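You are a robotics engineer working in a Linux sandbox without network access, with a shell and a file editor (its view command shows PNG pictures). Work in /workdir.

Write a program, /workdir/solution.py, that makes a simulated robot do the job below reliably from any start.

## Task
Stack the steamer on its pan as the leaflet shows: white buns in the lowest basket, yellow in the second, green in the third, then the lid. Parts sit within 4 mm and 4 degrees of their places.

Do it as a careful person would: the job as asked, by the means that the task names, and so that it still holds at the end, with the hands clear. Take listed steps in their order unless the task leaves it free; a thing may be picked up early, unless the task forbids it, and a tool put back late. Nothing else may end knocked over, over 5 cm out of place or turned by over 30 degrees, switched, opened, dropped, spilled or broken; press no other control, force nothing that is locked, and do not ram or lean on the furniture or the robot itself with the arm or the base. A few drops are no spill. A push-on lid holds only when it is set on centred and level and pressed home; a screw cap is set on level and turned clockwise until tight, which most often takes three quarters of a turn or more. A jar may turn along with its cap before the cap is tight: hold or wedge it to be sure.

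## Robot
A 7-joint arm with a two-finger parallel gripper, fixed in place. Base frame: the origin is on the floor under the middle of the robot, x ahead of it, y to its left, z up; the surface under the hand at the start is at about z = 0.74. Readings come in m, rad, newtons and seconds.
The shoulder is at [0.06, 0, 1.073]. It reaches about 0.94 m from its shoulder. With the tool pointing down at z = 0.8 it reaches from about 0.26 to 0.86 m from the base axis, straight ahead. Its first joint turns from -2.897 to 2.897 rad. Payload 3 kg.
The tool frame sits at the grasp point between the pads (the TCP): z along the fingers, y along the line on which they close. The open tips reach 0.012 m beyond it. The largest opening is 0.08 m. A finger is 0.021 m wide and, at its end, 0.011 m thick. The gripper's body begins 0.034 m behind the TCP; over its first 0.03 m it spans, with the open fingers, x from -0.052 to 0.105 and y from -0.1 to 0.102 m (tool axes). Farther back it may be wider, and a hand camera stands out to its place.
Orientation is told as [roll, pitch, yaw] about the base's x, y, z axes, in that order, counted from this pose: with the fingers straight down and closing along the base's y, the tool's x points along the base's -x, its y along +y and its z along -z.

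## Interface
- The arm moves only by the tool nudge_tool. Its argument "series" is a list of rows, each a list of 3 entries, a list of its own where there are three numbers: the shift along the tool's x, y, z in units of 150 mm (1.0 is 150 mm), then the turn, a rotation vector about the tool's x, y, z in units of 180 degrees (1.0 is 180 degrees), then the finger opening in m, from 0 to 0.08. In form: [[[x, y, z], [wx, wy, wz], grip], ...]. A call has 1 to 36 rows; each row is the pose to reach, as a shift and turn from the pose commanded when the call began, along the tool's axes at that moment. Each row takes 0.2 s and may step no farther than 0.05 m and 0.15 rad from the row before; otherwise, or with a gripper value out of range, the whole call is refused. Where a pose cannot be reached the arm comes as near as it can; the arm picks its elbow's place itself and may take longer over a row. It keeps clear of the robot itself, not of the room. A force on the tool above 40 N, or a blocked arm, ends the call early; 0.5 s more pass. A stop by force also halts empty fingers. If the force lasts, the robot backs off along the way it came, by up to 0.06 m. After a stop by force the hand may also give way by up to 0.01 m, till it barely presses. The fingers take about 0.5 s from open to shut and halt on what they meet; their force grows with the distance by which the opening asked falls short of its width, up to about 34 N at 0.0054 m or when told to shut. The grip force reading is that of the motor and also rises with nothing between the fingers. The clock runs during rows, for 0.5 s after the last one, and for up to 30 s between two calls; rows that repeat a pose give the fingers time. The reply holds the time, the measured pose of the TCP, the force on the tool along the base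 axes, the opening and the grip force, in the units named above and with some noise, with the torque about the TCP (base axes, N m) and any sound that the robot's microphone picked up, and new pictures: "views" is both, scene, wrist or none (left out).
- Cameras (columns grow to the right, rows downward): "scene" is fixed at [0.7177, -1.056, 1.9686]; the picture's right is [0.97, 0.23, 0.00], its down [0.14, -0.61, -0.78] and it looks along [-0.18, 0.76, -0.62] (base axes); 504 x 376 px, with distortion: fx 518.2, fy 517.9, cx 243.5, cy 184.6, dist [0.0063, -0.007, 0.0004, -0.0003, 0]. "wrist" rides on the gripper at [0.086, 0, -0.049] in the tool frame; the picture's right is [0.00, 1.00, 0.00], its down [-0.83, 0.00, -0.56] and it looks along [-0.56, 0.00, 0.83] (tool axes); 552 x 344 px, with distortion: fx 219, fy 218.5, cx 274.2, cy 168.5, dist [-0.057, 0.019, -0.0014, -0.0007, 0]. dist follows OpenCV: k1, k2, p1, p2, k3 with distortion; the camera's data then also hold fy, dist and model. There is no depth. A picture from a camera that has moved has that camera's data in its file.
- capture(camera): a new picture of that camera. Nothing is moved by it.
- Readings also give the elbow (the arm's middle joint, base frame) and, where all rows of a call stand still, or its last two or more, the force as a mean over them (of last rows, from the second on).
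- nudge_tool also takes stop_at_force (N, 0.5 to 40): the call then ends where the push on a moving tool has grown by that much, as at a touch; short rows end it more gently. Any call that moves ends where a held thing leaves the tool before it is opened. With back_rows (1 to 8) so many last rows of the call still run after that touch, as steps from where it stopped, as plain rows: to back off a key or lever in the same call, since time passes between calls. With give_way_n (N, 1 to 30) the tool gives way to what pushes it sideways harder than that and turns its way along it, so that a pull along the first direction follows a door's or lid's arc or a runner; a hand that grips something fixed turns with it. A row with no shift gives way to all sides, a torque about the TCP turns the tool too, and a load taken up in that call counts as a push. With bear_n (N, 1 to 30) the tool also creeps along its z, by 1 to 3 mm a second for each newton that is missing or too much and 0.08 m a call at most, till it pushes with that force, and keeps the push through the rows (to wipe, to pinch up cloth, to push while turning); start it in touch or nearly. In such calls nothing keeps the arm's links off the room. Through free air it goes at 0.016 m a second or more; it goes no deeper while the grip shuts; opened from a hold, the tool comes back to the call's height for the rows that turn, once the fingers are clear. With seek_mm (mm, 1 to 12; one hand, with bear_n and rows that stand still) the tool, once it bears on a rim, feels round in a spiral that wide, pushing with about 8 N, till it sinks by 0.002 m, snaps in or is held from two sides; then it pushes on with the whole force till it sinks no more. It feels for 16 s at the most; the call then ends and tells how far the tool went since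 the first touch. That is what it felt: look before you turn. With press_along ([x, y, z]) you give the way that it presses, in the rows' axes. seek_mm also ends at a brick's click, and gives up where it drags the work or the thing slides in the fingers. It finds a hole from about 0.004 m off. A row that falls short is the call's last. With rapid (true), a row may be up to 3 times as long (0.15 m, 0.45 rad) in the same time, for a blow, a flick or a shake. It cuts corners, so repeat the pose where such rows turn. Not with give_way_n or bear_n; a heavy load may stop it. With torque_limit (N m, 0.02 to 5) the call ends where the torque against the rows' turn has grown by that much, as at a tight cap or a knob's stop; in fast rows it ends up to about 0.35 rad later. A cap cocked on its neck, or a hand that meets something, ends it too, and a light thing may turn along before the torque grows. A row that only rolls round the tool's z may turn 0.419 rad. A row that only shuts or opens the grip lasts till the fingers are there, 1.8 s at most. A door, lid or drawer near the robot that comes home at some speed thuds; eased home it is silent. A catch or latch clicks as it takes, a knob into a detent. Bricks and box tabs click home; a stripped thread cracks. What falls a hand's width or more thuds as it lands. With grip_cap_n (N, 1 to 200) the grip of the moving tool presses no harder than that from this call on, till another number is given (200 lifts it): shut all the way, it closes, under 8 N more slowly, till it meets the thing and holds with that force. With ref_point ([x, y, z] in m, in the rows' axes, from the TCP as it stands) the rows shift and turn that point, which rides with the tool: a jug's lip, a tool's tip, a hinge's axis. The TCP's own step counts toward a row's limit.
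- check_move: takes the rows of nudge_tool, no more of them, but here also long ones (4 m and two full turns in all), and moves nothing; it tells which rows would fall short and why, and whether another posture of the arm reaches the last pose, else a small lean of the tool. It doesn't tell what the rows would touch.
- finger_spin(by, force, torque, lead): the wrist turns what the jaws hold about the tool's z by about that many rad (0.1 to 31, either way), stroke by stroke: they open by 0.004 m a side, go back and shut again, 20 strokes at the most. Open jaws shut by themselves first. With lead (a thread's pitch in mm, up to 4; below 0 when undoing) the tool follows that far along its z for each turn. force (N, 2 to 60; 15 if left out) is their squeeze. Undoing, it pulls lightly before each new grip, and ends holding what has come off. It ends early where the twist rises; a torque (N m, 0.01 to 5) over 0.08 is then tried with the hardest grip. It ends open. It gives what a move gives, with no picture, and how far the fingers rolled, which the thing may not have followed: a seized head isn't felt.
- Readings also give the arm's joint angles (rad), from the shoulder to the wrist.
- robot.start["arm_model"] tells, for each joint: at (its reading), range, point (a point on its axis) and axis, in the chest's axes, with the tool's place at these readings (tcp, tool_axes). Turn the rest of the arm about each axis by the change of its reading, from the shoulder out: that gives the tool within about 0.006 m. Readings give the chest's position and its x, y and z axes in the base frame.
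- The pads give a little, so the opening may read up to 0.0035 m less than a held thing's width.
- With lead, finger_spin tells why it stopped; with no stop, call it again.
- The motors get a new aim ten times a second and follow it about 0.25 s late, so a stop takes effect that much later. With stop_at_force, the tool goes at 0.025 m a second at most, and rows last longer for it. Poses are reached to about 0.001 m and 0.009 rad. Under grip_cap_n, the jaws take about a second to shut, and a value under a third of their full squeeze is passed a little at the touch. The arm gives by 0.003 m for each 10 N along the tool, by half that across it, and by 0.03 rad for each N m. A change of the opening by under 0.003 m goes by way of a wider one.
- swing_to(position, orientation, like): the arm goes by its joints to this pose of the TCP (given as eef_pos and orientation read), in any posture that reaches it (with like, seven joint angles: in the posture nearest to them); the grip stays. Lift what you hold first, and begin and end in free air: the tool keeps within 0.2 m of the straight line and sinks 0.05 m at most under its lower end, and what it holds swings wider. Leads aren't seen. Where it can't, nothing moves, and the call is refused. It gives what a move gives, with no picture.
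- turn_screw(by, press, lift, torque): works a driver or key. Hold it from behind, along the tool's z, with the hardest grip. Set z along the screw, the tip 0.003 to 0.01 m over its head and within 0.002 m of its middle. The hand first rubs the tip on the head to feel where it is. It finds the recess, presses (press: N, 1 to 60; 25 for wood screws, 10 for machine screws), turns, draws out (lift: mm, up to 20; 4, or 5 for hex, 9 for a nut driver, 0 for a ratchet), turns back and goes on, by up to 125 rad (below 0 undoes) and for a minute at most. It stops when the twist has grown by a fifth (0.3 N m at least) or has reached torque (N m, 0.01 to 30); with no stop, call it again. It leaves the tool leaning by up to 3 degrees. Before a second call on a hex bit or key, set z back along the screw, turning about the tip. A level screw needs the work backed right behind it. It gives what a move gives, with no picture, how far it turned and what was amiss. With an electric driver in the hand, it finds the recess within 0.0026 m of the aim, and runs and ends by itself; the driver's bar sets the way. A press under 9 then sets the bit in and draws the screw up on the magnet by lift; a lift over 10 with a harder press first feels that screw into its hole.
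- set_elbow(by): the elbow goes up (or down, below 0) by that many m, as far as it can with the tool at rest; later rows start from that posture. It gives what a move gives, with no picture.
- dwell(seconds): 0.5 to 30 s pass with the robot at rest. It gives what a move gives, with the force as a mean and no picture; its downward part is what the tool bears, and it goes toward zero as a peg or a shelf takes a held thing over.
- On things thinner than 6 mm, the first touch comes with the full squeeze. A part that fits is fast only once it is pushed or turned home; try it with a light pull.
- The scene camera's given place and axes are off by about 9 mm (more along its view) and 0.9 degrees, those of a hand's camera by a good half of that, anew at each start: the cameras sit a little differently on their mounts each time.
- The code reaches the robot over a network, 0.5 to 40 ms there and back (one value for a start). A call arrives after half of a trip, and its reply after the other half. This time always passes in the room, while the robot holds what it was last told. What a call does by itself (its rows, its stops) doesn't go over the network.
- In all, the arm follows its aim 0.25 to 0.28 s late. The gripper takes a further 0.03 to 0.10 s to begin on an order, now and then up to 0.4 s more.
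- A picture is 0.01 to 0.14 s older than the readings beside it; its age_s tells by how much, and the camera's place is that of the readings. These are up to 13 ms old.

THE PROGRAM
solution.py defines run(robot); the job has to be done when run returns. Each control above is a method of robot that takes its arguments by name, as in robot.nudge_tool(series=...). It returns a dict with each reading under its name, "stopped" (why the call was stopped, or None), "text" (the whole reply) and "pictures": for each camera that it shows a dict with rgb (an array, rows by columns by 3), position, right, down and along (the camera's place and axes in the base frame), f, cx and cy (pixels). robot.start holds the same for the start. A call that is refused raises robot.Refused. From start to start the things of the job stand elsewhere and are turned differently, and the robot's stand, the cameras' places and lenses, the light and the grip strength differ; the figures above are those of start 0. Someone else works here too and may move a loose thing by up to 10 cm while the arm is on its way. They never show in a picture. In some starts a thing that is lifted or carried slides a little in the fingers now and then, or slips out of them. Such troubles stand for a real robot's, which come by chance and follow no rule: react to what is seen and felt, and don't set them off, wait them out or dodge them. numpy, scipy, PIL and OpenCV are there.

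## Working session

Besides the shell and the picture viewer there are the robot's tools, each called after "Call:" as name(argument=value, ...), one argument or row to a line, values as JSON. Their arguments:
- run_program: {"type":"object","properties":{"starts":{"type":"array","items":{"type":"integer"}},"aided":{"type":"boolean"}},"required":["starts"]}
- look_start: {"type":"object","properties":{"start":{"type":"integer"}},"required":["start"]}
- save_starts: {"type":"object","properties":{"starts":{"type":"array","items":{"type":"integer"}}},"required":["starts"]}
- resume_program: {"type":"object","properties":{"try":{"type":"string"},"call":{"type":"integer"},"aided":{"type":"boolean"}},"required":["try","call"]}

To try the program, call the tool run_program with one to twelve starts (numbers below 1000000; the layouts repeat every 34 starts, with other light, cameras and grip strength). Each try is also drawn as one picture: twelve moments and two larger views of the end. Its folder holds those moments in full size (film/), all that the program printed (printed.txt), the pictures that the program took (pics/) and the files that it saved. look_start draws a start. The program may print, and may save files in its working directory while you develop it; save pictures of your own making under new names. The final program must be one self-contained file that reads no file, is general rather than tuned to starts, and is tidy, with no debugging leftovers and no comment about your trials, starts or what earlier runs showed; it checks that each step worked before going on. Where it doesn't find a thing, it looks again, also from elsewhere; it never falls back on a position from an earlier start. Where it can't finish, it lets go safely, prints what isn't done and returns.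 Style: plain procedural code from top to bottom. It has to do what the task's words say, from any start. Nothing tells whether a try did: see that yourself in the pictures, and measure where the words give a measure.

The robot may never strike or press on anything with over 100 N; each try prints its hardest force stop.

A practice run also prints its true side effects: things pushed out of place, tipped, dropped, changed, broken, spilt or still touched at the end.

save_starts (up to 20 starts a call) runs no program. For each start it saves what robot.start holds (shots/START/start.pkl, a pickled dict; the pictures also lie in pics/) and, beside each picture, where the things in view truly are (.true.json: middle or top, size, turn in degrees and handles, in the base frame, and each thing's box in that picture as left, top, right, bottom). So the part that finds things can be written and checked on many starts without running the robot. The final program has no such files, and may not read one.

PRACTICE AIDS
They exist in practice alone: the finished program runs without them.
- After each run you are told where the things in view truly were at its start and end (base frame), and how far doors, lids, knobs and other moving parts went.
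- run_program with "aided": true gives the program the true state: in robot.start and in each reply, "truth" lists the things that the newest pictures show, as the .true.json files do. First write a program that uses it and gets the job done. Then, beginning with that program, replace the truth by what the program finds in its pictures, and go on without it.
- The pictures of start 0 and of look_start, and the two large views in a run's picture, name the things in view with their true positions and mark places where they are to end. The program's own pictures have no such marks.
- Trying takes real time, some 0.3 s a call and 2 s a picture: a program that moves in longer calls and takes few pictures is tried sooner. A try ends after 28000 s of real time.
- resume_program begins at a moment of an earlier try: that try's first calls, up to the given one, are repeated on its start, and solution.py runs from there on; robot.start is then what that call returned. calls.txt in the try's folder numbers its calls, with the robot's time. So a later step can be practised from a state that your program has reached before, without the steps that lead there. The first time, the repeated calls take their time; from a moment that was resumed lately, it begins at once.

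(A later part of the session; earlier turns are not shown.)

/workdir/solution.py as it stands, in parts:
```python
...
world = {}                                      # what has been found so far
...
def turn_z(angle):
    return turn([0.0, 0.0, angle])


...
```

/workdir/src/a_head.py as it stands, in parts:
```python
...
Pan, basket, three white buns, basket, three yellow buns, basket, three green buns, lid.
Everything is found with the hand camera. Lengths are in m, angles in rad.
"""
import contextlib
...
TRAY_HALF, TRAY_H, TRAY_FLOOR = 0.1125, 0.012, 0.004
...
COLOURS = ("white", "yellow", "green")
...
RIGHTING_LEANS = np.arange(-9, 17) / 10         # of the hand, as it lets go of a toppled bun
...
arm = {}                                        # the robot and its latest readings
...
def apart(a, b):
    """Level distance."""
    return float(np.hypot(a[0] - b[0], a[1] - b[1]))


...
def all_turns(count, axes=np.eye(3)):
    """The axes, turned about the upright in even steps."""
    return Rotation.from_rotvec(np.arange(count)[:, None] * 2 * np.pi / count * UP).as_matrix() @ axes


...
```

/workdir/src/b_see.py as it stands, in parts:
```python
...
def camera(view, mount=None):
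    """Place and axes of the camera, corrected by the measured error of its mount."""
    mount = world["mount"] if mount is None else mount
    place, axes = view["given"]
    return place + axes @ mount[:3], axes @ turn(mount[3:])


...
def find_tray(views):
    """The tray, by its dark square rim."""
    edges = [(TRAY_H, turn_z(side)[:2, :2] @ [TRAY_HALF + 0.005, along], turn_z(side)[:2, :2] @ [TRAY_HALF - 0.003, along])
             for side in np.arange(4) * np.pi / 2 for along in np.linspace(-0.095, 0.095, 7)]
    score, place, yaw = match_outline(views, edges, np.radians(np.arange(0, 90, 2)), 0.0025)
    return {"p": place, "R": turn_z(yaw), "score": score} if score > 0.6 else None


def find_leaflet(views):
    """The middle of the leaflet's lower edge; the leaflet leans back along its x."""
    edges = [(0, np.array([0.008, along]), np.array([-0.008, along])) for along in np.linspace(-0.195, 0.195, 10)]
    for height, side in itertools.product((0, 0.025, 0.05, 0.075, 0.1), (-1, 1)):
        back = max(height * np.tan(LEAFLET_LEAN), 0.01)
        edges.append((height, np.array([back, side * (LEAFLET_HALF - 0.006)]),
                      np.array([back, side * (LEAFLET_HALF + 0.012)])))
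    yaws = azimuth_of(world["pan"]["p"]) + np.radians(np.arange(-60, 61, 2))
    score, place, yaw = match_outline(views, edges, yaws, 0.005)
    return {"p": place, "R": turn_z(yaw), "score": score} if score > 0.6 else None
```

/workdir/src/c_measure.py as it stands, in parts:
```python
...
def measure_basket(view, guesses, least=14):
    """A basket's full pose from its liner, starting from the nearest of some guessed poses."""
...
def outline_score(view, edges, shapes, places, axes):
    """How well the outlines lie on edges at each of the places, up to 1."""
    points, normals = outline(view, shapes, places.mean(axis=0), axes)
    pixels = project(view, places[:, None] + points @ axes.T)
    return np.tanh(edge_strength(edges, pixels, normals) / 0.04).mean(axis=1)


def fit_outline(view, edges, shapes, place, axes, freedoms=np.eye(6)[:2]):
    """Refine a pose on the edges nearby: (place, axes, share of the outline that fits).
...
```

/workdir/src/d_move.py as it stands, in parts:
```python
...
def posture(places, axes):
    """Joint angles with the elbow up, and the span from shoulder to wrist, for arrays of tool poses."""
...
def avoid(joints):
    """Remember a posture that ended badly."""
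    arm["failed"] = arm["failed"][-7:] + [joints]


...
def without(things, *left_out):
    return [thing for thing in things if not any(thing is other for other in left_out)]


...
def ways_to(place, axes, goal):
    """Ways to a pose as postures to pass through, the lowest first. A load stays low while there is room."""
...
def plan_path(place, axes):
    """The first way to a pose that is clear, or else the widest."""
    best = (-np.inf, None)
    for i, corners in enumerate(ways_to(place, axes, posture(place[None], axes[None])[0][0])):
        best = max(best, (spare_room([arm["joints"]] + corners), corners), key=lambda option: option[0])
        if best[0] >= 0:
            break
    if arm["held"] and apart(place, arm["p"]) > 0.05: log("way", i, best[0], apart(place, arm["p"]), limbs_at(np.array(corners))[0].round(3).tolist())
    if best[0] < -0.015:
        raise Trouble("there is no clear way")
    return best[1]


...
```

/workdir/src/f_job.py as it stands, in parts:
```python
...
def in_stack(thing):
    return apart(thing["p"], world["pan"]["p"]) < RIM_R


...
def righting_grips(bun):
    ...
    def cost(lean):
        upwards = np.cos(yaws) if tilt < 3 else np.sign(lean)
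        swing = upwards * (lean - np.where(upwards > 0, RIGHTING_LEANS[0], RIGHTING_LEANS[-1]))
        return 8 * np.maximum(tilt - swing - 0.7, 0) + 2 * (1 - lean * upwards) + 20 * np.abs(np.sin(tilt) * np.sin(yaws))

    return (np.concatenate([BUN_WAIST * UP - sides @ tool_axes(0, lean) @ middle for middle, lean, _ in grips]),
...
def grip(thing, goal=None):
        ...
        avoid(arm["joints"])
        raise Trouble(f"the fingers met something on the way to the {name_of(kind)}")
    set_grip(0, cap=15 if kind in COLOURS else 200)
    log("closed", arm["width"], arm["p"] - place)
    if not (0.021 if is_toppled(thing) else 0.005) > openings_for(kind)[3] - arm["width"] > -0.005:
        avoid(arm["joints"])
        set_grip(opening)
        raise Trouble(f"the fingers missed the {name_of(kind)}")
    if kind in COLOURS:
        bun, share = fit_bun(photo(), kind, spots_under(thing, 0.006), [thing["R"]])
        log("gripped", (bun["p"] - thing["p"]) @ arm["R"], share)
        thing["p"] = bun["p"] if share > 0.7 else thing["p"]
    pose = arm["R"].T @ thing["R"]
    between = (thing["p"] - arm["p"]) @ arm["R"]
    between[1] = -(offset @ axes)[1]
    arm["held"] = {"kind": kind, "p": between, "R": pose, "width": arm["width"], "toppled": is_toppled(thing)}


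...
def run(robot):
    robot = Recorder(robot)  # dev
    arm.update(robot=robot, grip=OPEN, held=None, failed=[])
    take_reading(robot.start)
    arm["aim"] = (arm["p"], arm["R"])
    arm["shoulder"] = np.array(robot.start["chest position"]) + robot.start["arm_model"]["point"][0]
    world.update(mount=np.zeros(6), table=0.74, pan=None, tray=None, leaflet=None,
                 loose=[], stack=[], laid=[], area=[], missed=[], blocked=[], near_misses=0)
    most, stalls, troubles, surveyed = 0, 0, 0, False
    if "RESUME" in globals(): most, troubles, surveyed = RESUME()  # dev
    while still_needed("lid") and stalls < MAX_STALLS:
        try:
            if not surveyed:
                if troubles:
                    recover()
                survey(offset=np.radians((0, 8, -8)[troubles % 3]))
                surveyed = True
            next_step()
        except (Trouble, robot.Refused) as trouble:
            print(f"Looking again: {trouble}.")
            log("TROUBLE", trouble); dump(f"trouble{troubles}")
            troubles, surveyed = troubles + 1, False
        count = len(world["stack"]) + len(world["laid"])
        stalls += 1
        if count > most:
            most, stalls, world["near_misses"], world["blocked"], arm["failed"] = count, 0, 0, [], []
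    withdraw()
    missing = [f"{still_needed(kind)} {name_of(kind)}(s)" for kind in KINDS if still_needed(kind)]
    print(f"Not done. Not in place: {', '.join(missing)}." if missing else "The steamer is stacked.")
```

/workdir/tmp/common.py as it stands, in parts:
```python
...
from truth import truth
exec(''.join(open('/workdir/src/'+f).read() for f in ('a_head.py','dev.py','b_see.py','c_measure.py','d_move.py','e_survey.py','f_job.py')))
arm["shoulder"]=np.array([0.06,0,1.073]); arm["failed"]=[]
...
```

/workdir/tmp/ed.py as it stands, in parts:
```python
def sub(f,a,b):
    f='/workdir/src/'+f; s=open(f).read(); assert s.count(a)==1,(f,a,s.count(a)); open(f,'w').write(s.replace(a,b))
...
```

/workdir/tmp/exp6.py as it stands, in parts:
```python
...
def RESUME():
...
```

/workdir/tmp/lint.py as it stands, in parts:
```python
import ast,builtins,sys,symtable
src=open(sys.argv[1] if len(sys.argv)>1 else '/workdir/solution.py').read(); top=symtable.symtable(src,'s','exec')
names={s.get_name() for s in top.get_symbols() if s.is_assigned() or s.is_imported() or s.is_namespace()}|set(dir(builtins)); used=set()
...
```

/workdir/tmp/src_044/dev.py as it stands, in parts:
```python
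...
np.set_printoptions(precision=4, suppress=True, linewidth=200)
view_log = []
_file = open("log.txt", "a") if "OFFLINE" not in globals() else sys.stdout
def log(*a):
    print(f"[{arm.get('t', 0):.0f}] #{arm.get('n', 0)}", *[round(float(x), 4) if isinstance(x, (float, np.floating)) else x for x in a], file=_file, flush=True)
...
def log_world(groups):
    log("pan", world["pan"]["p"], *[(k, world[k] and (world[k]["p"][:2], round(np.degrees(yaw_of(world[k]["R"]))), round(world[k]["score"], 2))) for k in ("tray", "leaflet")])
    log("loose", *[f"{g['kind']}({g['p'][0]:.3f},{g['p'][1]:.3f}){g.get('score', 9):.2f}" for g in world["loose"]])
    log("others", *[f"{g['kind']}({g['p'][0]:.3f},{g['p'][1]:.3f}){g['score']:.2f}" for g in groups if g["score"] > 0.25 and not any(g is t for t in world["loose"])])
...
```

```bash
cd /workdir && cp -r src tmp/src_047 && python3 - <<'EOF'
import sys; sys.path.insert(0,'tmp')
from ed import *
sub('d_move.py','''    best = (-np.inf, None)
    for i, corners in enumerate(ways_to(place, axes, posture(place[None], axes[None])[0][0])):
''','''    goal, best = posture(place[None], axes[None])[0][0], (-np.inf, None)
    for corners in ways_to(place, axes, goal):
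''')
sub('d_move.py','log("way", i, best[0]','log("way", len(corners), best[0]')
sub('d_move.py','''    if best[0] < -0.015:
        raise''','''    if best[0] < -0.015:
        avoid(goal)
        raise''')
sub('b_see.py','''np.radians(np.arange(0, 90, 2)), 0.0025)
    return {"p": place, "R": turn_z(yaw), "score": score} if''','''np.radians(np.arange(0, 90, 2)), 0.0025)
    return {"p": place, "R": turn_z(yaw)} if''')
sub('b_see.py','''yaws, 0.005)
    return {"p": place, "R": turn_z(yaw), "score": score} if''','''yaws, 0.005)
    return {"p": place, "R": turn_z(yaw)} if''')
sub('dev.py',''', round(world[k]["score"], 2)))''','''))''')
EOF
cat > tmp/strip.py <<'EOF'
"""build the final solution.py from src/ without the development lines"""
import re, ast
text = ''.join(open(f'/workdir/src/{n}.py').read() for n in ('a_head','b_see','c_measure','d_move','e_survey','f_job'))
keep = []
for line in text.split('\n'):
    s = line.strip()
    if s.endswith('# dev') or re.match(r'(if .*: )?(log|log_world|dump)\(', s) or s.startswith('view_log'):
        continue
    keep.append(line)
out = re.sub(r'\n{4,}', '\n\n\n', '\n'.join(keep))
out = re.sub(r'([^\n])\n\n(# -{20,})', r'\1\n\n\n\2', out)
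ast.parse(out)
assert not re.search(r'(?<![.\w])(log|dump|view_log|log_world|RESUME|Recorder|truth)\b(?! brightness)', out), re.findall(r'.*(?<![.\w])(?:log|dump|view_log|truth)\b.*', out)
open('/workdir/solution.py', 'w').write(out)
print(len(out.split('\n')), 'lines; longest', max(map(len, out.split('\n'))))
EOF
python3 tmp/strip.py && python3 tmp/lint.py; awk 'length>120' solution.py | wc -l;  awk 'length>120 {print NR": "length}' solution.py | tr '\n' ' '; python3 -m pyflakes solution.py 2>&1 | head
```

```text
1761 lines; longest 127
unused ['run']
10
344: 123 527: 126 893: 123 920: 121 1035: 123 1282: 121 1296: 121 1302: 122 1330: 127 1644: 125 
python3.13: No module named pyflakes
```

```bash
cd /workdir && awk 'length>120 {print NR": "$0}' solution.py; cat tmp/ed.py; grep -n "^def " solution.py | wc -l
```

```text
344:     edges = [(TRAY_H, turn_z(side)[:2, :2] @ [TRAY_HALF + 0.005, along], turn_z(side)[:2, :2] @ [TRAY_HALF - 0.003, along])
527:     return fit_outline(view, edges, shapes, places[outline_score(view, edges, shapes, places, axes).argmax()], axes, freedoms)
893:     joints = np.concatenate([np.linspace(a, b, int(np.abs(b - a).max() / 0.04) + 2) for a, b in zip(corners, corners[1:])])
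920:                 (arm["p"], arm["R"], (0, 1)), (arm["p"], arm["R"], radii), (place, axes, radii), (place, axes, (0, 1)))])
1035:         group["doubts"] = sum(kind == group["kind"] and apart(place, group["p"]) < 0.02 for kind, place in world["missed"])
1282:         pose = measure_basket(view, [(arm["p"] + swing @ (place - arm["p"]), swing @ axes) for swing in swung], least=10)
1296:     grips = [(np.array([x, 0, z]), lean, extra) for x, z, extra in ((0, 0.007, 0), (-0.008, 0.011, 4), (0.008, 0.011, 4))
1302:         return 8 * np.maximum(tilt - swing - 0.7, 0) + 2 * (1 - lean * upwards) + 20 * np.abs(np.sin(tilt) * np.sin(yaws))
1330:     return {"basket": (0.036, 0.026, 0.026, 0.012), "lid": (0.05, 0.04, 0.04, 0.0285)}.get(kind, (0.066, 0.055, 0.052, 0.0465))
1644:     others = [thing for thing in world["laid"] + without(world["loose"], bun) if thing["kind"] == colour and in_stack(thing)]
def sub(f,a,b):
    f='/workdir/src/'+f; s=open(f).read(); assert s.count(a)==1,(f,a,s.count(a)); open(f,'w').write(s.replace(a,b))
def redef(f,name,new):
    """replace a top-level function"""
    import re
    f='/workdir/src/'+f; s=open(f).read(); a=s.index(f'def {name}(')
    m=re.search(r'\n\n\n(?=\S)|\n\n(?=# ---)|\Z',s[a:]); b=a+m.start()
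    tail=s[b:] if s[b:] else '\n'
    if not new.strip(): tail=tail.lstrip('\n')
    open(f,'w').write(s[:a]+new.strip('\n')+tail)
146
```

```bash
cd /workdir && python3 - <<'EOF'
import sys; sys.path.insert(0,'tmp')
from ed import *
sub('a_head.py','''Everything is found with the hand camera. Lengths are in m, angles in rad.
''','''Everything is found with the hand camera. A survey from above lists the parts; each part is then measured from
close by, gripped, lowered until it rests, and looked at again. After a trouble the robot surveys anew and goes
on from what it sees. Lengths are in m, angles in rad.
''')
sub('b_see.py','''    edges = [(TRAY_H, turn_z(side)[:2, :2] @ [TRAY_HALF + 0.005, along], turn_z(side)[:2, :2] @ [TRAY_HALF - 0.003, along])
             for side in np.arange(4) * np.pi / 2 for along in np.linspace(-0.095, 0.095, 7)]
''','''    edges = [(TRAY_H, side @ [TRAY_HALF + 0.005, along], side @ [TRAY_HALF - 0.003, along])
             for side in all_turns(4)[:, :2, :2] for along in np.linspace(-0.095, 0.095, 7)]
''')
sub('c_measure.py','''    return fit_outline(view, edges, shapes, places[outline_score(view, edges, shapes, places, axes).argmax()], axes, freedoms)
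''','''    best = outline_score(view, edges, shapes, places, axes).argmax()
    return fit_outline(view, edges, shapes, places[best], axes, freedoms)
''')
sub('d_move.py','''    joints = np.concatenate([np.linspace(a, b, int(np.abs(b - a).max() / 0.04) + 2) for a, b in zip(corners, corners[1:])])
''','''    joints = np.concatenate([np.linspace(a, b, int(np.abs(b - a).max() / 0.04) + 2)
                             for a, b in zip(corners, corners[1:])])
''')
sub('d_move.py','''                (arm["p"], arm["R"], (0, 1)), (arm["p"], arm["R"], radii), (place, axes, radii), (place, axes, (0, 1)))])
''','''                (arm["p"], arm["R"], (0, 1)), (arm["p"], arm["R"], radii),
                (place, axes, radii), (place, axes, (0, 1)))])
''')
sub('e_survey.py','''        group["doubts"] = sum(kind == group["kind"] and apart(place, group["p"]) < 0.02 for kind, place in world["missed"])
''','''        group["doubts"] = sum(apart(place, group["p"]) < 0.02
                              for kind, place in world["missed"] if kind == group["kind"])
''')
sub('f_job.py','''        pose = measure_basket(view, [(arm["p"] + swing @ (place - arm["p"]), swing @ axes) for swing in swung], least=10)
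''','''        pose = measure_basket(view, [(arm["p"] + R @ (place - arm["p"]), R @ axes) for R in swung], least=10)
''')
sub('f_job.py','''    grips = [(np.array([x, 0, z]), lean, extra) for x, z, extra in ((0, 0.007, 0), (-0.008, 0.011, 4), (0.008, 0.011, 4))
''','''    grips = [(np.array([x, 0, z]), lean, extra)
             for x, z, extra in ((0, 0.007, 0), (-0.008, 0.011, 4), (0.008, 0.011, 4))
''')
sub('f_job.py','''        swing = upwards * (lean - np.where(upwards > 0, RIGHTING_LEANS[0], RIGHTING_LEANS[-1]))
        return 8 * np.maximum(tilt - swing - 0.7, 0) + 2 * (1 - lean * upwards) + 20 * np.abs(np.sin(tilt) * np.sin(yaws))
''','''        tilt_left = tilt - upwards * (lean - np.where(upwards > 0, RIGHTING_LEANS[0], RIGHTING_LEANS[-1]))
        askew = np.abs(np.sin(tilt) * np.sin(yaws))
        return 8 * np.maximum(tilt_left - 0.7, 0) + 2 * (1 - lean * upwards) + 20 * askew
''')
sub('f_job.py','''    return {"basket": (0.036, 0.026, 0.026, 0.012), "lid": (0.05, 0.04, 0.04, 0.0285)}.get(kind, (0.066, 0.055, 0.052, 0.0465))
''','''    if kind in COLOURS:
        return 0.066, 0.055, 0.052, 0.0465
    return (0.036, 0.026, 0.026, 0.012) if kind == "basket" else (0.05, 0.04, 0.04, 0.0285)
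''')
sub('f_job.py','''    others = [thing for thing in world["laid"] + without(world["loose"], bun) if thing["kind"] == colour and in_stack(thing)]
''','''    others = [thing for thing in world["laid"] + without(world["loose"], bun)
              if thing["kind"] == colour and in_stack(thing)]
''')
sub('f_job.py','''        except (Trouble, robot.Refused) as trouble:''','''        except (Trouble, robot.Refused, ValueError) as trouble:''')
EOF
python3 tmp/strip.py && python3 tmp/lint.py; sed -n '/^def run/,$p' solution.py; grep -n "^# ---" solution.py; grep -n "#" solution.py | grep -v "^[0-9]*:# ---" | sed -n '1,60p' | cut -c1-140; ps aux --sort=-%cpu | head -4 | cut -c1-160; df -h /workdir | tail -1
```

```text
1772 lines; longest 120
unused ['run']
def run(robot):
    arm.update(robot=robot, grip=OPEN, held=None, failed=[])
    take_reading(robot.start)
    arm["aim"] = (arm["p"], arm["R"])
    arm["shoulder"] = np.array(robot.start["chest position"]) + robot.start["arm_model"]["point"][0]
    world.update(mount=np.zeros(6), table=0.74, pan=None, tray=None, leaflet=None,
                 loose=[], stack=[], laid=[], area=[], missed=[], blocked=[], near_misses=0)
    most, stalls, troubles, surveyed = 0, 0, 0, False
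    while still_needed("lid") and stalls < MAX_STALLS:
        try:
            if not surveyed:
                if troubles:
                    recover()
                survey(offset=np.radians((0, 8, -8)[troubles % 3]))
                surveyed = True
            next_step()
        except (Trouble, robot.Refused, ValueError) as trouble:
            print(f"Looking again: {trouble}.")
            troubles, surveyed = troubles + 1, False
        count = len(world["stack"]) + len(world["laid"])
        stalls += 1
        if count > most:
            most, stalls, world["near_misses"], world["blocked"], arm["failed"] = count, 0, 0, [], []
    withdraw()
    missing = [f"{still_needed(kind)} {name_of(kind)}(s)" for kind in KINDS if still_needed(kind)]
    print(f"Not done. Not in place: {', '.join(missing)}." if missing else "The steamer is stacked.")
80:# ---------------------------------------------------------------- geometry
135:# ---------------------------------------------------------------- pictures
252:# ---------------------------------------------------------------- finding things from above
364:# ---------------------------------------------------------------- measuring from close by
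663:# ---------------------------------------------------------------- the arm and what it could touch
832:# ---------------------------------------------------------------- moving
993:# ---------------------------------------------------------------- the survey
1145:# ---------------------------------------------------------------- close looks
1296:# ---------------------------------------------------------------- choosing how to hold things
1394:# ---------------------------------------------------------------- taking and putting
1538:# ---------------------------------------------------------------- the job
17:# The parts. Heights count from a part's underside.
18:RIM_R = 0.0815                                  # collar of the pan and of a basket
22:WALL_R, WALL_FACETS = 0.074, 16                 # where the fingers pinch a basket
23:STITCH_PITCH = np.radians(4.1)                  # between the three dark lines on each quarter of its collar
26:BUN_RING = 0.0365                               # the buns' distance from a basket's middle
34:BUN_PROFILE = np.array([                        # (radius, height)
37:BUN_RESTS = np.radians([93, 152, 180])          # tilts at which a toppled bun stays
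38:BUN_LEANS = np.radians([35, 65, 122])           # and those between, where something props it
39:PLEATS, PLEAT_TWIST = 12, 20.0                  # on a bun's top; the twist is in rad for each m of radius
42:# The robot.
46:BUN_GRIPS = (                                   # a bun's waist in the tool's x and z, and what that grip costs
48:RIGHTING_LEANS = np.arange(-9, 17) / 10         # of the hand, as it lets go of a toppled bun
49:MAST, MAST_R = np.array([-0.18, 0.17]), 0.03    # the pole on the robot's stand
50:CLEAR_OF_MAST = 1.7                             # up to this turn of the first joint
55:SPAN_MIN, SPAN_MAX = 0.226, 0.7155              # from the shoulder to the wrist
58:HAND_BALLS = np.array(                          # (x, y, z, radius) in the tool's axes
61:HAND_CORNERS = np.array(                        # points on the hand's underside and sides
66:FOREARM_BALLS = np.array(                       # from the wrist: y along its hinge, z along the forearm
70:MAX_STALLS = 18                                 # steps without headway before the program gives up
72:arm = {}                                        # the robot and its latest readings
73:world = {}                                      # what has been found so far
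USER       PID %CPU %MEM    VSZ   RSS TTY      STAT START   TIME COMMAND
root       412  0.7  0.0      0     0 ?        I    16:30   1:30 [kdamond.0]
root         1  0.6  0.3  67684 13256 ?        S<Ll 16:30   1:22 /process_api --firecracker-init --addr 0.0.0.0:2024 --max-ws-buffer-size 32768 --block-local-co
/dev/vda        252G  3.2G   78G   4% /
```

Call:
run_program(
  starts=[238,239,240,241,242,243,244,245,246,247,248,249],
)

```text
start 238: the program ran to its end; ended at 678 s after 411 calls; force stops 0; side effects: none; picture: runs/048_start238/film.png
truly, at the start (base frame, m): steamer pan middle [0.269, 0.346, 0.775], turned -43.0 degrees; steamer basket middle [0.116, 0.466, 0.766], turned -42.0 degrees; white bun middle [0.324, 0.183, 0.756], turned -174.0 degrees; white bun middle [0.506, 0.272, 0.76], turned 5.0 degrees; white bun middle [0.719, 0.27, 0.756], turned 92.0 degrees; steamer basket middle [0.036, 0.808, 0.766], turned 87.0 degrees; yellow bun middle [0.456, 0.223, 0.76], turned -28.0 degrees; yellow bun middle [0.595, 0.245, 0.76], turned 63.0 degrees; yellow bun middle [0.506, 0.371, 0.76], turned 72.0 degrees; steamer basket middle [0.235, 0.651, 0.766], turned 57.0 degrees; green bun middle [0.541, 0.075, 0.756], turned -87.0 degrees; green bun middle [0.574, 0.435, 0.756], turned 57.0 degrees; green bun middle [0.656, 0.359, 0.756], turned -66.0 degrees; woven lid middle [0.447, 0.506, 0.763], turned -44.0 degrees
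truly, at the end (base frame, m): steamer pan middle [0.269, 0.346, 0.775], turned -43.0 degrees; steamer basket middle [0.269, 0.346, 0.828], turned -43.0 degrees; steamer basket middle [0.268, 0.346, 0.916], turned 137.0 degrees; steamer basket middle [0.269, 0.347, 0.872], turned -43.0 degrees; woven lid middle [0.269, 0.347, 0.957], turned -44.0 degrees
truly, parts that move: light switch rocker turns from -7 (shut) to 7 (open) degrees: -7 at the start, -7 to -7 on the way, -7 at the end
The steamer is stacked.

start 239: the program ran to its end; ended at 777 s after 474 calls; force stops 0; side effects: none; picture: runs/048_start239/film.png
truly, at the start (base frame, m): steamer pan middle [0.379, -0.245, 0.775], turned -95.0 degrees; steamer basket middle [0.425, -0.037, 0.766], turned -85.0 degrees; white bun middle [0.343, -0.398, 0.756], turned 121.0 degrees; white bun middle [0.582, -0.429, 0.76], turned -156.0 degrees; white bun middle [0.644, -0.632, 0.756], turned -86.0 degrees; steamer basket middle [0.481, 0.218, 0.766], turned -132.0 degrees; yellow bun middle [0.43, -0.465, 0.76], turned -73.0 degrees; yellow bun middle [0.326, -0.618, 0.756], turned -60.0 degrees; yellow bun middle [0.69, -0.529, 0.756], turned 85.0 degrees; steamer basket middle [0.618, -0.027, 0.766], turned 93.0 degrees; green bun middle [0.339, -0.526, 0.756], turned -105.0 degrees; green bun middle [0.45, -0.386, 0.76], turned -96.0 degrees; green bun middle [0.667, -0.372, 0.756], turned -123.0 degrees; woven lid middle [0.611, -0.242, 0.763], turned -89.0 degrees
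truly, at the end (base frame, m): steamer pan middle [0.379, -0.245, 0.775], turned -95.0 degrees; steamer basket middle [0.379, -0.245, 0.828], turned -95.0 degrees; steamer basket middle [0.379, -0.245, 0.916], turned 85.0 degrees; steamer basket middle [0.379, -0.245, 0.872], turned 85.0 degrees; woven lid middle [0.379, -0.245, 0.957], turned -95.0 degrees
The steamer is stacked.

start 240: the program ran to its end; ended at 835 s after 501 calls; force stops 0; side effects: none; picture: runs/048_start240/film.png
truly, at the start (base frame, m): steamer pan middle [0.292, 0.384, 0.775], turned -1.0 degrees; steamer basket middle [0.081, 0.374, 0.766], turned -11.0 degrees; white bun middle [0.429, 0.329, 0.756], turned 117.0 degrees; white bun middle [0.53, 0.331, 0.756], turned 174.0 degrees; white bun middle [0.585, 0.57, 0.76], turned 100.0 degrees; steamer basket middle [-0.213, 0.43, 0.766], turned -86.0 degrees; yellow bun middle [0.6, 0.418, 0.76], turned 50.0 degrees; yellow bun middle [0.685, 0.537, 0.756], turned -59.0 degrees; yellow bun middle [0.489, 0.573, 0.76], turned 148.0 degrees; steamer basket middle [0.082, 0.585, 0.766], turned 83.0 degrees; green bun middle [0.625, 0.318, 0.756], turned 178.0 degrees; green bun middle [0.504, 0.432, 0.76], turned -92.0 degrees; green bun middle [0.451, 0.668, 0.756], turned 51.0 degrees; woven lid middle [0.301, 0.602, 0.763], turned -8.0 degrees
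truly, at the end (base frame, m): steamer pan middle [0.292, 0.384, 0.775], turned -1.0 degrees; steamer basket middle [0.293, 0.385, 0.828], turned -2.0 degrees; steamer basket middle [0.292, 0.385, 0.916], turned 179.0 degrees; steamer basket middle [0.293, 0.384, 0.872], turned -1.0 degrees; woven lid middle [0.293, 0.385, 0.957], turned -1.0 degrees
Looking again: the fingers have no room round the white bun.
Looking again: the fingers met something on the way to the basket.
The steamer is stacked.

start 241: the program ran to its end; ended at 751 s after 446 calls; force stops 0; side effects: none; picture: runs/048_start241/film.png
truly, at the start (base frame, m): steamer pan middle [0.41, 0.297, 0.775], turned -45.0 degrees; steamer basket middle [0.233, 0.402, 0.766], turned -124.0 degrees; white bun middle [0.513, 0.067, 0.756], turned 82.0 degrees; white bun middle [0.815, 0.135, 0.756], turned 51.0 degrees; white bun middle [0.856, 0.251, 0.756], turned 141.0 degrees; steamer basket middle [0.189, 0.684, 0.766], turned 146.0 degrees; yellow bun middle [0.639, -0.012, 0.756], turned -33.0 degrees; yellow bun middle [0.718, 0.199, 0.76], turned -72.0 degrees; yellow bun middle [0.711, 0.372, 0.756], turned -31.0 degrees; steamer basket middle [0.389, 0.551, 0.766], turned 51.0 degrees; green bun middle [0.457, 0.14, 0.756], turned -5.0 degrees; green bun middle [0.619, 0.194, 0.76], turned -143.0 degrees; green bun middle [0.676, 0.288, 0.76], turned -159.0 degrees; woven lid middle [0.569, 0.433, 0.763], turned -35.0 degrees; bun tray middle [0.647, 0.202, 0.746], turned -45.0 degrees
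truly, at the end (base frame, m): steamer pan middle [0.41, 0.297, 0.775], turned -45.0 degrees; steamer basket middle [0.409, 0.297, 0.828], turned 135.0 degrees; steamer basket middle [0.409, 0.297, 0.916], turned 135.0 degrees; steamer basket middle [0.409, 0.297, 0.872], turned -45.0 degrees; woven lid middle [0.409, 0.295, 0.957], turned -45.0 degrees
Looking again: the yellow bun is not where it was.
The steamer is stacked.

start 242: the program ran to its end; ended at 793 s after 476 calls; force stops 0; side effects: none; picture: runs/048_start242/film.png
truly, at the start (base frame, m): steamer pan middle [0.29, 0.383, 0.775], turned -2.0 degrees; steamer basket middle [0.06, 0.395, 0.766], turned 10.0 degrees; white bun middle [0.44, 0.41, 0.76], turned 0.0 degrees; white bun middle [0.51, 0.479, 0.76], turned 50.0 degrees; white bun middle [0.585, 0.563, 0.76], turned 151.0 degrees; steamer basket middle [-0.17, 0.541, 0.766], turned -131.0 degrees; yellow bun middle [0.566, 0.396, 0.76], turned 59.0 degrees; yellow bun middle [0.648, 0.478, 0.756], turned 120.0 degrees; yellow bun middle [0.545, 0.664, 0.756], turned 76.0 degrees; steamer basket middle [0.064, 0.608, 0.766], turned 177.0 degrees; green bun middle [0.466, 0.308, 0.756], turned -54.0 degrees; green bun middle [0.625, 0.679, 0.756], turned -110.0 degrees; green bun middle [0.492, 0.554, 0.76], turned 1.0 degrees; woven lid middle [0.269, 0.604, 0.763], turned -7.0 degrees
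truly, at the end (base frame, m): steamer pan middle [0.29, 0.383, 0.775], turned -2.0 degrees; steamer basket middle [0.29, 0.382, 0.828], turned -1.0 degrees; steamer basket middle [0.291, 0.383, 0.916], turned 178.0 degrees; steamer basket middle [0.291, 0.382, 0.872], turned 178.0 degrees; woven lid middle [0.29, 0.382, 0.957], turned -1.0 degrees
The steamer is stacked.

start 243: the program ran to its end; ended at 783 s after 463 calls; force stops 0; side effects: none; picture: runs/048_start243/film.png
truly, at the start (base frame, m): steamer pan middle [0.445, 0.191, 0.775], turned -45.0 degrees; steamer basket middle [0.277, 0.31, 0.766], turned -31.0 degrees; white bun middle [0.518, 0.004, 0.756], turned -72.0 degrees; white bun middle [0.748, 0.279, 0.756], turned 105.0 degrees; white bun middle [0.781, 0.095, 0.76], turned 55.0 degrees; steamer basket middle [0.263, 0.594, 0.766], turned 145.0 degrees; yellow bun middle [0.597, -0.095, 0.756], turned 39.0 degrees; yellow bun middle [0.795, 0.209, 0.756], turned 43.0 degrees; yellow bun middle [0.725, 0.158, 0.76], turned -43.0 degrees; steamer basket middle [0.436, 0.466, 0.766], turned 48.0 degrees; green bun middle [0.648, 0.032, 0.76], turned -47.0 degrees; green bun middle [0.593, 0.083, 0.76], turned -112.0 degrees; green bun middle [0.814, -0.03, 0.756], turned 177.0 degrees; woven lid middle [0.606, 0.344, 0.763], turned -47.0 degrees; bun tray middle [0.682, 0.095, 0.746], turned -45.0 degrees
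truly, at the end (base frame, m): steamer pan middle [0.445, 0.191, 0.775], turned -45.0 degrees; steamer basket middle [0.445, 0.191, 0.828], turned -45.0 degrees; steamer basket middle [0.446, 0.191, 0.916], turned 135.0 degrees; steamer basket middle [0.445, 0.191, 0.872], turned 135.0 degrees; woven lid middle [0.446, 0.191, 0.957], turned -45.0 degrees
Looking again: the fingers missed the yellow bun.
The steamer is stacked.

start 244: the program ran to its end; ended at 694 s after 413 calls; force stops 0; side effects: none; picture: runs/048_start244/film.png
truly, at the start (base frame, m): steamer pan middle [0.438, 0.164, 0.775], turned -51.0 degrees; steamer basket middle [0.28, 0.313, 0.766], turned -44.0 degrees; white bun middle [0.583, 0.095, 0.76], turned -45.0 degrees; white bun middle [0.722, -0.094, 0.756], turned 20.0 degrees; white bun middle [0.781, 0.095, 0.76], turned 55.0 degrees; steamer basket middle [0.225, 0.589, 0.766], turned -57.0 degrees; yellow bun middle [0.653, 0.049, 0.76], turned 53.0 degrees; yellow bun middle [0.905, 0.079, 0.756], turned 101.0 degrees; yellow bun middle [0.706, 0.152, 0.76], turned 65.0 degrees; steamer basket middle [0.422, 0.484, 0.766], turned 52.0 degrees; green bun middle [0.547, -0.011, 0.756], turned 168.0 degrees; green bun middle [0.846, 0.176, 0.756], turned -8.0 degrees; green bun middle [0.78, 0.26, 0.756], turned -35.0 degrees; woven lid middle [0.583, 0.33, 0.763], turned -46.0 degrees; bun tray middle [0.682, 0.095, 0.746], turned -45.0 degrees
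truly, at the end (base frame, m): steamer pan middle [0.438, 0.164, 0.775], turned -51.0 degrees; steamer basket middle [0.438, 0.164, 0.828], turned -51.0 degrees; steamer basket middle [0.439, 0.164, 0.916], turned -51.0 degrees; steamer basket middle [0.439, 0.164, 0.872], turned -51.0 degrees; woven lid middle [0.439, 0.164, 0.957], turned -51.0 degrees
The steamer is stacked.

start 245: the program ran to its end; ended at 905 s after 538 calls; force stops 0; side effects: none; picture: runs/048_start245/film.png
truly, at the start (base frame, m): steamer pan middle [0.21, 0.443, 0.775], turned -46.0 degrees; steamer basket middle [0.014, 0.572, 0.766], turned -141.0 degrees; white bun middle [0.303, 0.248, 0.756], turned -76.0 degrees; white bun middle [0.59, 0.249, 0.756], turned -131.0 degrees; white bun middle [0.448, 0.406, 0.76], turned -12.0 degrees; steamer basket middle [-0.12, 0.754, 0.766], turned 129.0 degrees; yellow bun middle [0.385, 0.293, 0.76], turned -28.0 degrees; yellow bun middle [0.439, 0.104, 0.756], turned -30.0 degrees; yellow bun middle [0.543, 0.431, 0.756], turned -42.0 degrees; steamer basket middle [0.178, 0.734, 0.766], turned 54.0 degrees; green bun middle [0.375, 0.158, 0.756], turned 49.0 degrees; green bun middle [0.489, 0.525, 0.756], turned 27.0 degrees; green bun middle [0.665, 0.468, 0.756], turned 163.0 degrees; woven lid middle [0.361, 0.596, 0.763], turned -40.0 degrees
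truly, at the end (base frame, m): steamer pan middle [0.21, 0.443, 0.775], turned -46.0 degrees; steamer basket middle [0.21, 0.443, 0.828], turned 133.0 degrees; steamer basket middle [0.211, 0.444, 0.916], turned 133.0 degrees; steamer basket middle [0.21, 0.443, 0.872], turned 133.0 degrees; woven lid middle [0.21, 0.444, 0.957], turned -46.0 degrees
truly, parts that move: light switch rocker turns from -7 (shut) to 7 (open) degrees: -7 at the start, -7 to -7 on the way, -7 at the end
Looking again: the white bun slipped out.
Looking again: the fingers missed the white bun.
The steamer is stacked.

start 246: the program ran to its end; ended at 737 s after 445 calls; force stops 0; side effects: none; picture: runs/048_start246/film.png
truly, at the start (base frame, m): steamer pan middle [0.23, 0.4, 0.775], turned 0.0 degrees; steamer basket middle [0.038, 0.384, 0.766], turned 4.0 degrees; white bun middle [0.362, 0.347, 0.756], turned -115.0 degrees; white bun middle [0.38, 0.464, 0.76], turned -93.0 degrees; white bun middle [0.535, 0.57, 0.76], turned 100.0 degrees; steamer basket middle [-0.192, 0.492, 0.766], turned -50.0 degrees; yellow bun middle [0.47, 0.418, 0.76], turned -78.0 degrees; yellow bun middle [0.553, 0.65, 0.756], turned 129.0 degrees; yellow bun middle [0.462, 0.538, 0.76], turned -66.0 degrees; steamer basket middle [0.038, 0.595, 0.766], turned 83.0 degrees; green bun middle [0.584, 0.322, 0.756], turned 129.0 degrees; green bun middle [0.639, 0.507, 0.756], turned 39.0 degrees; green bun middle [0.425, 0.66, 0.756], turned 180.0 degrees; woven lid middle [0.228, 0.61, 0.763], turned 0.0 degrees
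truly, at the end (base frame, m): steamer pan middle [0.23, 0.4, 0.775], turned 0.0 degrees; steamer basket middle [0.23, 0.4, 0.828], turned 0.0 degrees; steamer basket middle [0.23, 0.4, 0.916], turned -180.0 degrees; steamer basket middle [0.23, 0.4, 0.872], turned 0.0 degrees; woven lid middle [0.23, 0.4, 0.957], turned 0.0 degrees
The steamer is stacked.

start 247: the program ran to its end; ended at 719 s after 441 calls; force stops 0; side effects: none; picture: runs/048_start247/film.png
truly, at the start (base frame, m): steamer pan middle [0.29, 0.399, 0.775], turned -5.0 degrees; steamer basket middle [0.077, 0.36, 0.766], turned 8.0 degrees; white bun middle [0.445, 0.43, 0.76], turned 0.0 degrees; white bun middle [0.674, 0.422, 0.756], turned -168.0 degrees; white bun middle [0.585, 0.57, 0.76], turned 100.0 degrees; steamer basket middle [-0.168, 0.533, 0.766], turned 59.0 degrees; yellow bun middle [0.516, 0.326, 0.756], turned -28.0 degrees; yellow bun middle [0.473, 0.665, 0.756], turned -165.0 degrees; yellow bun middle [0.445, 0.57, 0.76], turned 117.0 degrees; steamer basket middle [0.084, 0.568, 0.766], turned 78.0 degrees; green bun middle [0.609, 0.324, 0.756], turned 146.0 degrees; green bun middle [0.53, 0.445, 0.76], turned 3.0 degrees; green bun middle [0.566, 0.707, 0.756], turned -164.0 degrees; woven lid middle [0.282, 0.617, 0.763], turned 0.0 degrees
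truly, at the end (base frame, m): steamer pan middle [0.29, 0.399, 0.775], turned -5.0 degrees; steamer basket middle [0.29, 0.399, 0.828], turned -6.0 degrees; steamer basket middle [0.29, 0.399, 0.916], turned -6.0 degrees; steamer basket middle [0.29, 0.399, 0.872], turned -6.0 degrees; woven lid middle [0.29, 0.399, 0.957], turned -5.0 degrees
The steamer is stacked.

start 248: the program ran to its end; ended at 801 s after 484 calls; force stops 0; side effects: none; picture: runs/048_start248/film.png
truly, at the start (base frame, m): steamer pan middle [0.188, 0.425, 0.775], turned -46.0 degrees; steamer basket middle [0.024, 0.578, 0.766], turned -51.0 degrees; white bun middle [0.273, 0.282, 0.756], turned 99.0 degrees; white bun middle [0.435, 0.343, 0.76], turned 5.0 degrees; white bun middle [0.534, 0.343, 0.76], turned 55.0 degrees; steamer basket middle [-0.075, 0.803, 0.766], turned 126.0 degrees; yellow bun middle [0.337, 0.353, 0.76], turned -34.0 degrees; yellow bun middle [0.588, 0.263, 0.756], turned -79.0 degrees; yellow bun middle [0.483, 0.529, 0.756], turned -60.0 degrees; steamer basket middle [0.196, 0.733, 0.766], turned 24.0 degrees; green bun middle [0.397, 0.094, 0.756], turned 78.0 degrees; green bun middle [0.647, 0.413, 0.756], turned 57.0 degrees; green bun middle [0.548, 0.471, 0.756], turned -97.0 degrees; woven lid middle [0.351, 0.584, 0.763], turned -44.0 degrees; bun tray middle [0.435, 0.343, 0.746], turned -45.0 degrees
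truly, at the end (base frame, m): steamer pan middle [0.188, 0.425, 0.775], turned -46.0 degrees; steamer basket middle [0.187, 0.425, 0.828], turned -46.0 degrees; steamer basket middle [0.188, 0.425, 0.916], turned 134.0 degrees; steamer basket middle [0.187, 0.425, 0.872], turned -46.0 degrees; woven lid middle [0.188, 0.425, 0.957], turned -46.0 degrees
truly, parts that move: light switch rocker turns from -7 (shut) to 7 (open) degrees: -7 at the start, -7 to -7 on the way, -7 at the end
Looking again: the green bun slipped out.
The steamer is stacked.

start 249: the program ran to its end; ended at 1094 s after 670 calls; force stops 0; side effects: none; picture: runs/048_start249/film.png
truly, at the start (base frame, m): steamer pan middle [0.291, 0.39, 0.775], turned -1.0 degrees; steamer basket middle [0.077, 0.391, 0.766], turned 0.0 degrees; white bun middle [0.425, 0.31, 0.756], turned 26.0 degrees; white bun middle [0.513, 0.342, 0.756], turned 131.0 degrees; white bun middle [0.685, 0.511, 0.756], turned 4.0 degrees; steamer basket middle [-0.154, 0.594, 0.766], turned 107.0 degrees; yellow bun middle [0.515, 0.43, 0.76], turned 17.0 degrees; yellow bun middle [0.623, 0.677, 0.756], turned 89.0 degrees; yellow bun middle [0.434, 0.664, 0.756], turned -95.0 degrees; steamer basket middle [0.075, 0.597, 0.766], turned 83.0 degrees; green bun middle [0.655, 0.41, 0.756], turned 53.0 degrees; green bun middle [0.506, 0.564, 0.76], turned -80.0 degrees; green bun middle [0.551, 0.668, 0.756], turned 13.0 degrees; woven lid middle [0.293, 0.596, 0.763], turned 2.0 degrees; bun tray middle [0.515, 0.5, 0.746], turned 0.0 degrees; leaflet middle [0.326, 0.823, 0.873], turned 3.0 degrees
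truly, at the end (base frame, m): steamer pan middle [0.291, 0.39, 0.775], turned -1.0 degrees; steamer basket middle [0.29, 0.391, 0.828], turned -1.0 degrees; steamer basket middle [0.291, 0.389, 0.916], turned -1.0 degrees; steamer basket middle [0.29, 0.39, 0.872], turned -1.0 degrees; woven lid middle [0.291, 0.39, 0.957], turned -1.0 degrees
Looking again: the white bun slipped out.
Looking again: the white bun may have rolled.
Looking again: the white bun slipped out.
Looking again: the yellow bun slipped out.
The steamer is stacked.
```

```bash
cd /workdir && cp solution.py tmp/final_048.py && ls runs/048_start249 runs/048_start249/film | head -40; ls runs/048_start249/pics | head -8; ls runs/048_start249/pics | wc -l; head -c 900 runs/048_start249/calls.txt; echo; cat runs/048_start249/pics/$(ls runs/048_start249/pics | grep json | sed -n 12p) | head -c 900
```

```text
runs/048_start249:
calls.txt
film
film.png
pics
printed.txt
solution.py

runs/048_start249/film:
00_0s.png
01_43s.png
02_97s.png
03_141s.png
04_200s.png
05_260s.png
06_371s.png
07_458s.png
08_635s.png
09_872s.png
10_970s.png
11_1094s.png
000_scene.json
000_scene.png
000_wrist.json
000_wrist.png
003_wrist.json
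003_wrist.png
007_wrist.json
007_wrist.png
244
1 2.2 s swing_to
2 3.2 s dwell
3 3.2 s capture
4 6.2 s swing_to
5 7.2 s dwell
6 7.3 s capture
7 8.6 s swing_to
8 9.6 s dwell
9 9.6 s capture
10 11.5 s swing_to
11 12.6 s dwell
12 12.6 s capture
13 14.7 s swing_to
14 15.7 s dwell
15 15.7 s capture
16 18.1 s swing_to
17 19.1 s dwell
18 19.1 s capture
19 20.9 s swing_to
20 21.9 s dwell
21 21.9 s capture
22 24.3 s swing_to
23 25.3 s dwell
24 25.3 s capture
25 36.1 s swing_to
26 38.9 s swing_to
27 39.9 s dwell
28 39.9 s capture
29 42.5 s swing_to
30 43.5 s dwell
31 43.5 s capture
32 46.6 s swing_to
33 47.6 s dwell
34 47.7 s capture
35 51.4 s swing_to
36 52.4 s dwell
37 52.4 s capture
38 55.3 s swing_to
39 56.3 s dwell
40 56.3 s capture
41 58.9 s swing_to
42 59.9 s dwell
43 59.9 s capture
44 71.3 s swing_to
45 72.3 s dwell
46 72.3 s capture
47 96.8 s swing_to
48 97.8 s dwell
49 97.8 s capture
50 99.8 s swing_to
51 101.4 s swing_to
52 102.4 s d
{"position": [0.196, 0.5834, 0.9701], "right": [-0.9856, 0.1692, 0.0011], "down": [0.1661, 0.9671, 0.1929], "along": [0.0315, 0.1903, -0.9812], "f": 219.0, "cx": 274.2, "cy": 168.5, "fy": 218.5, "dist": [-0.057, 0.019, -0.0014, -0.0007, 0], "model": "radial", "age_s": 0.136}
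```

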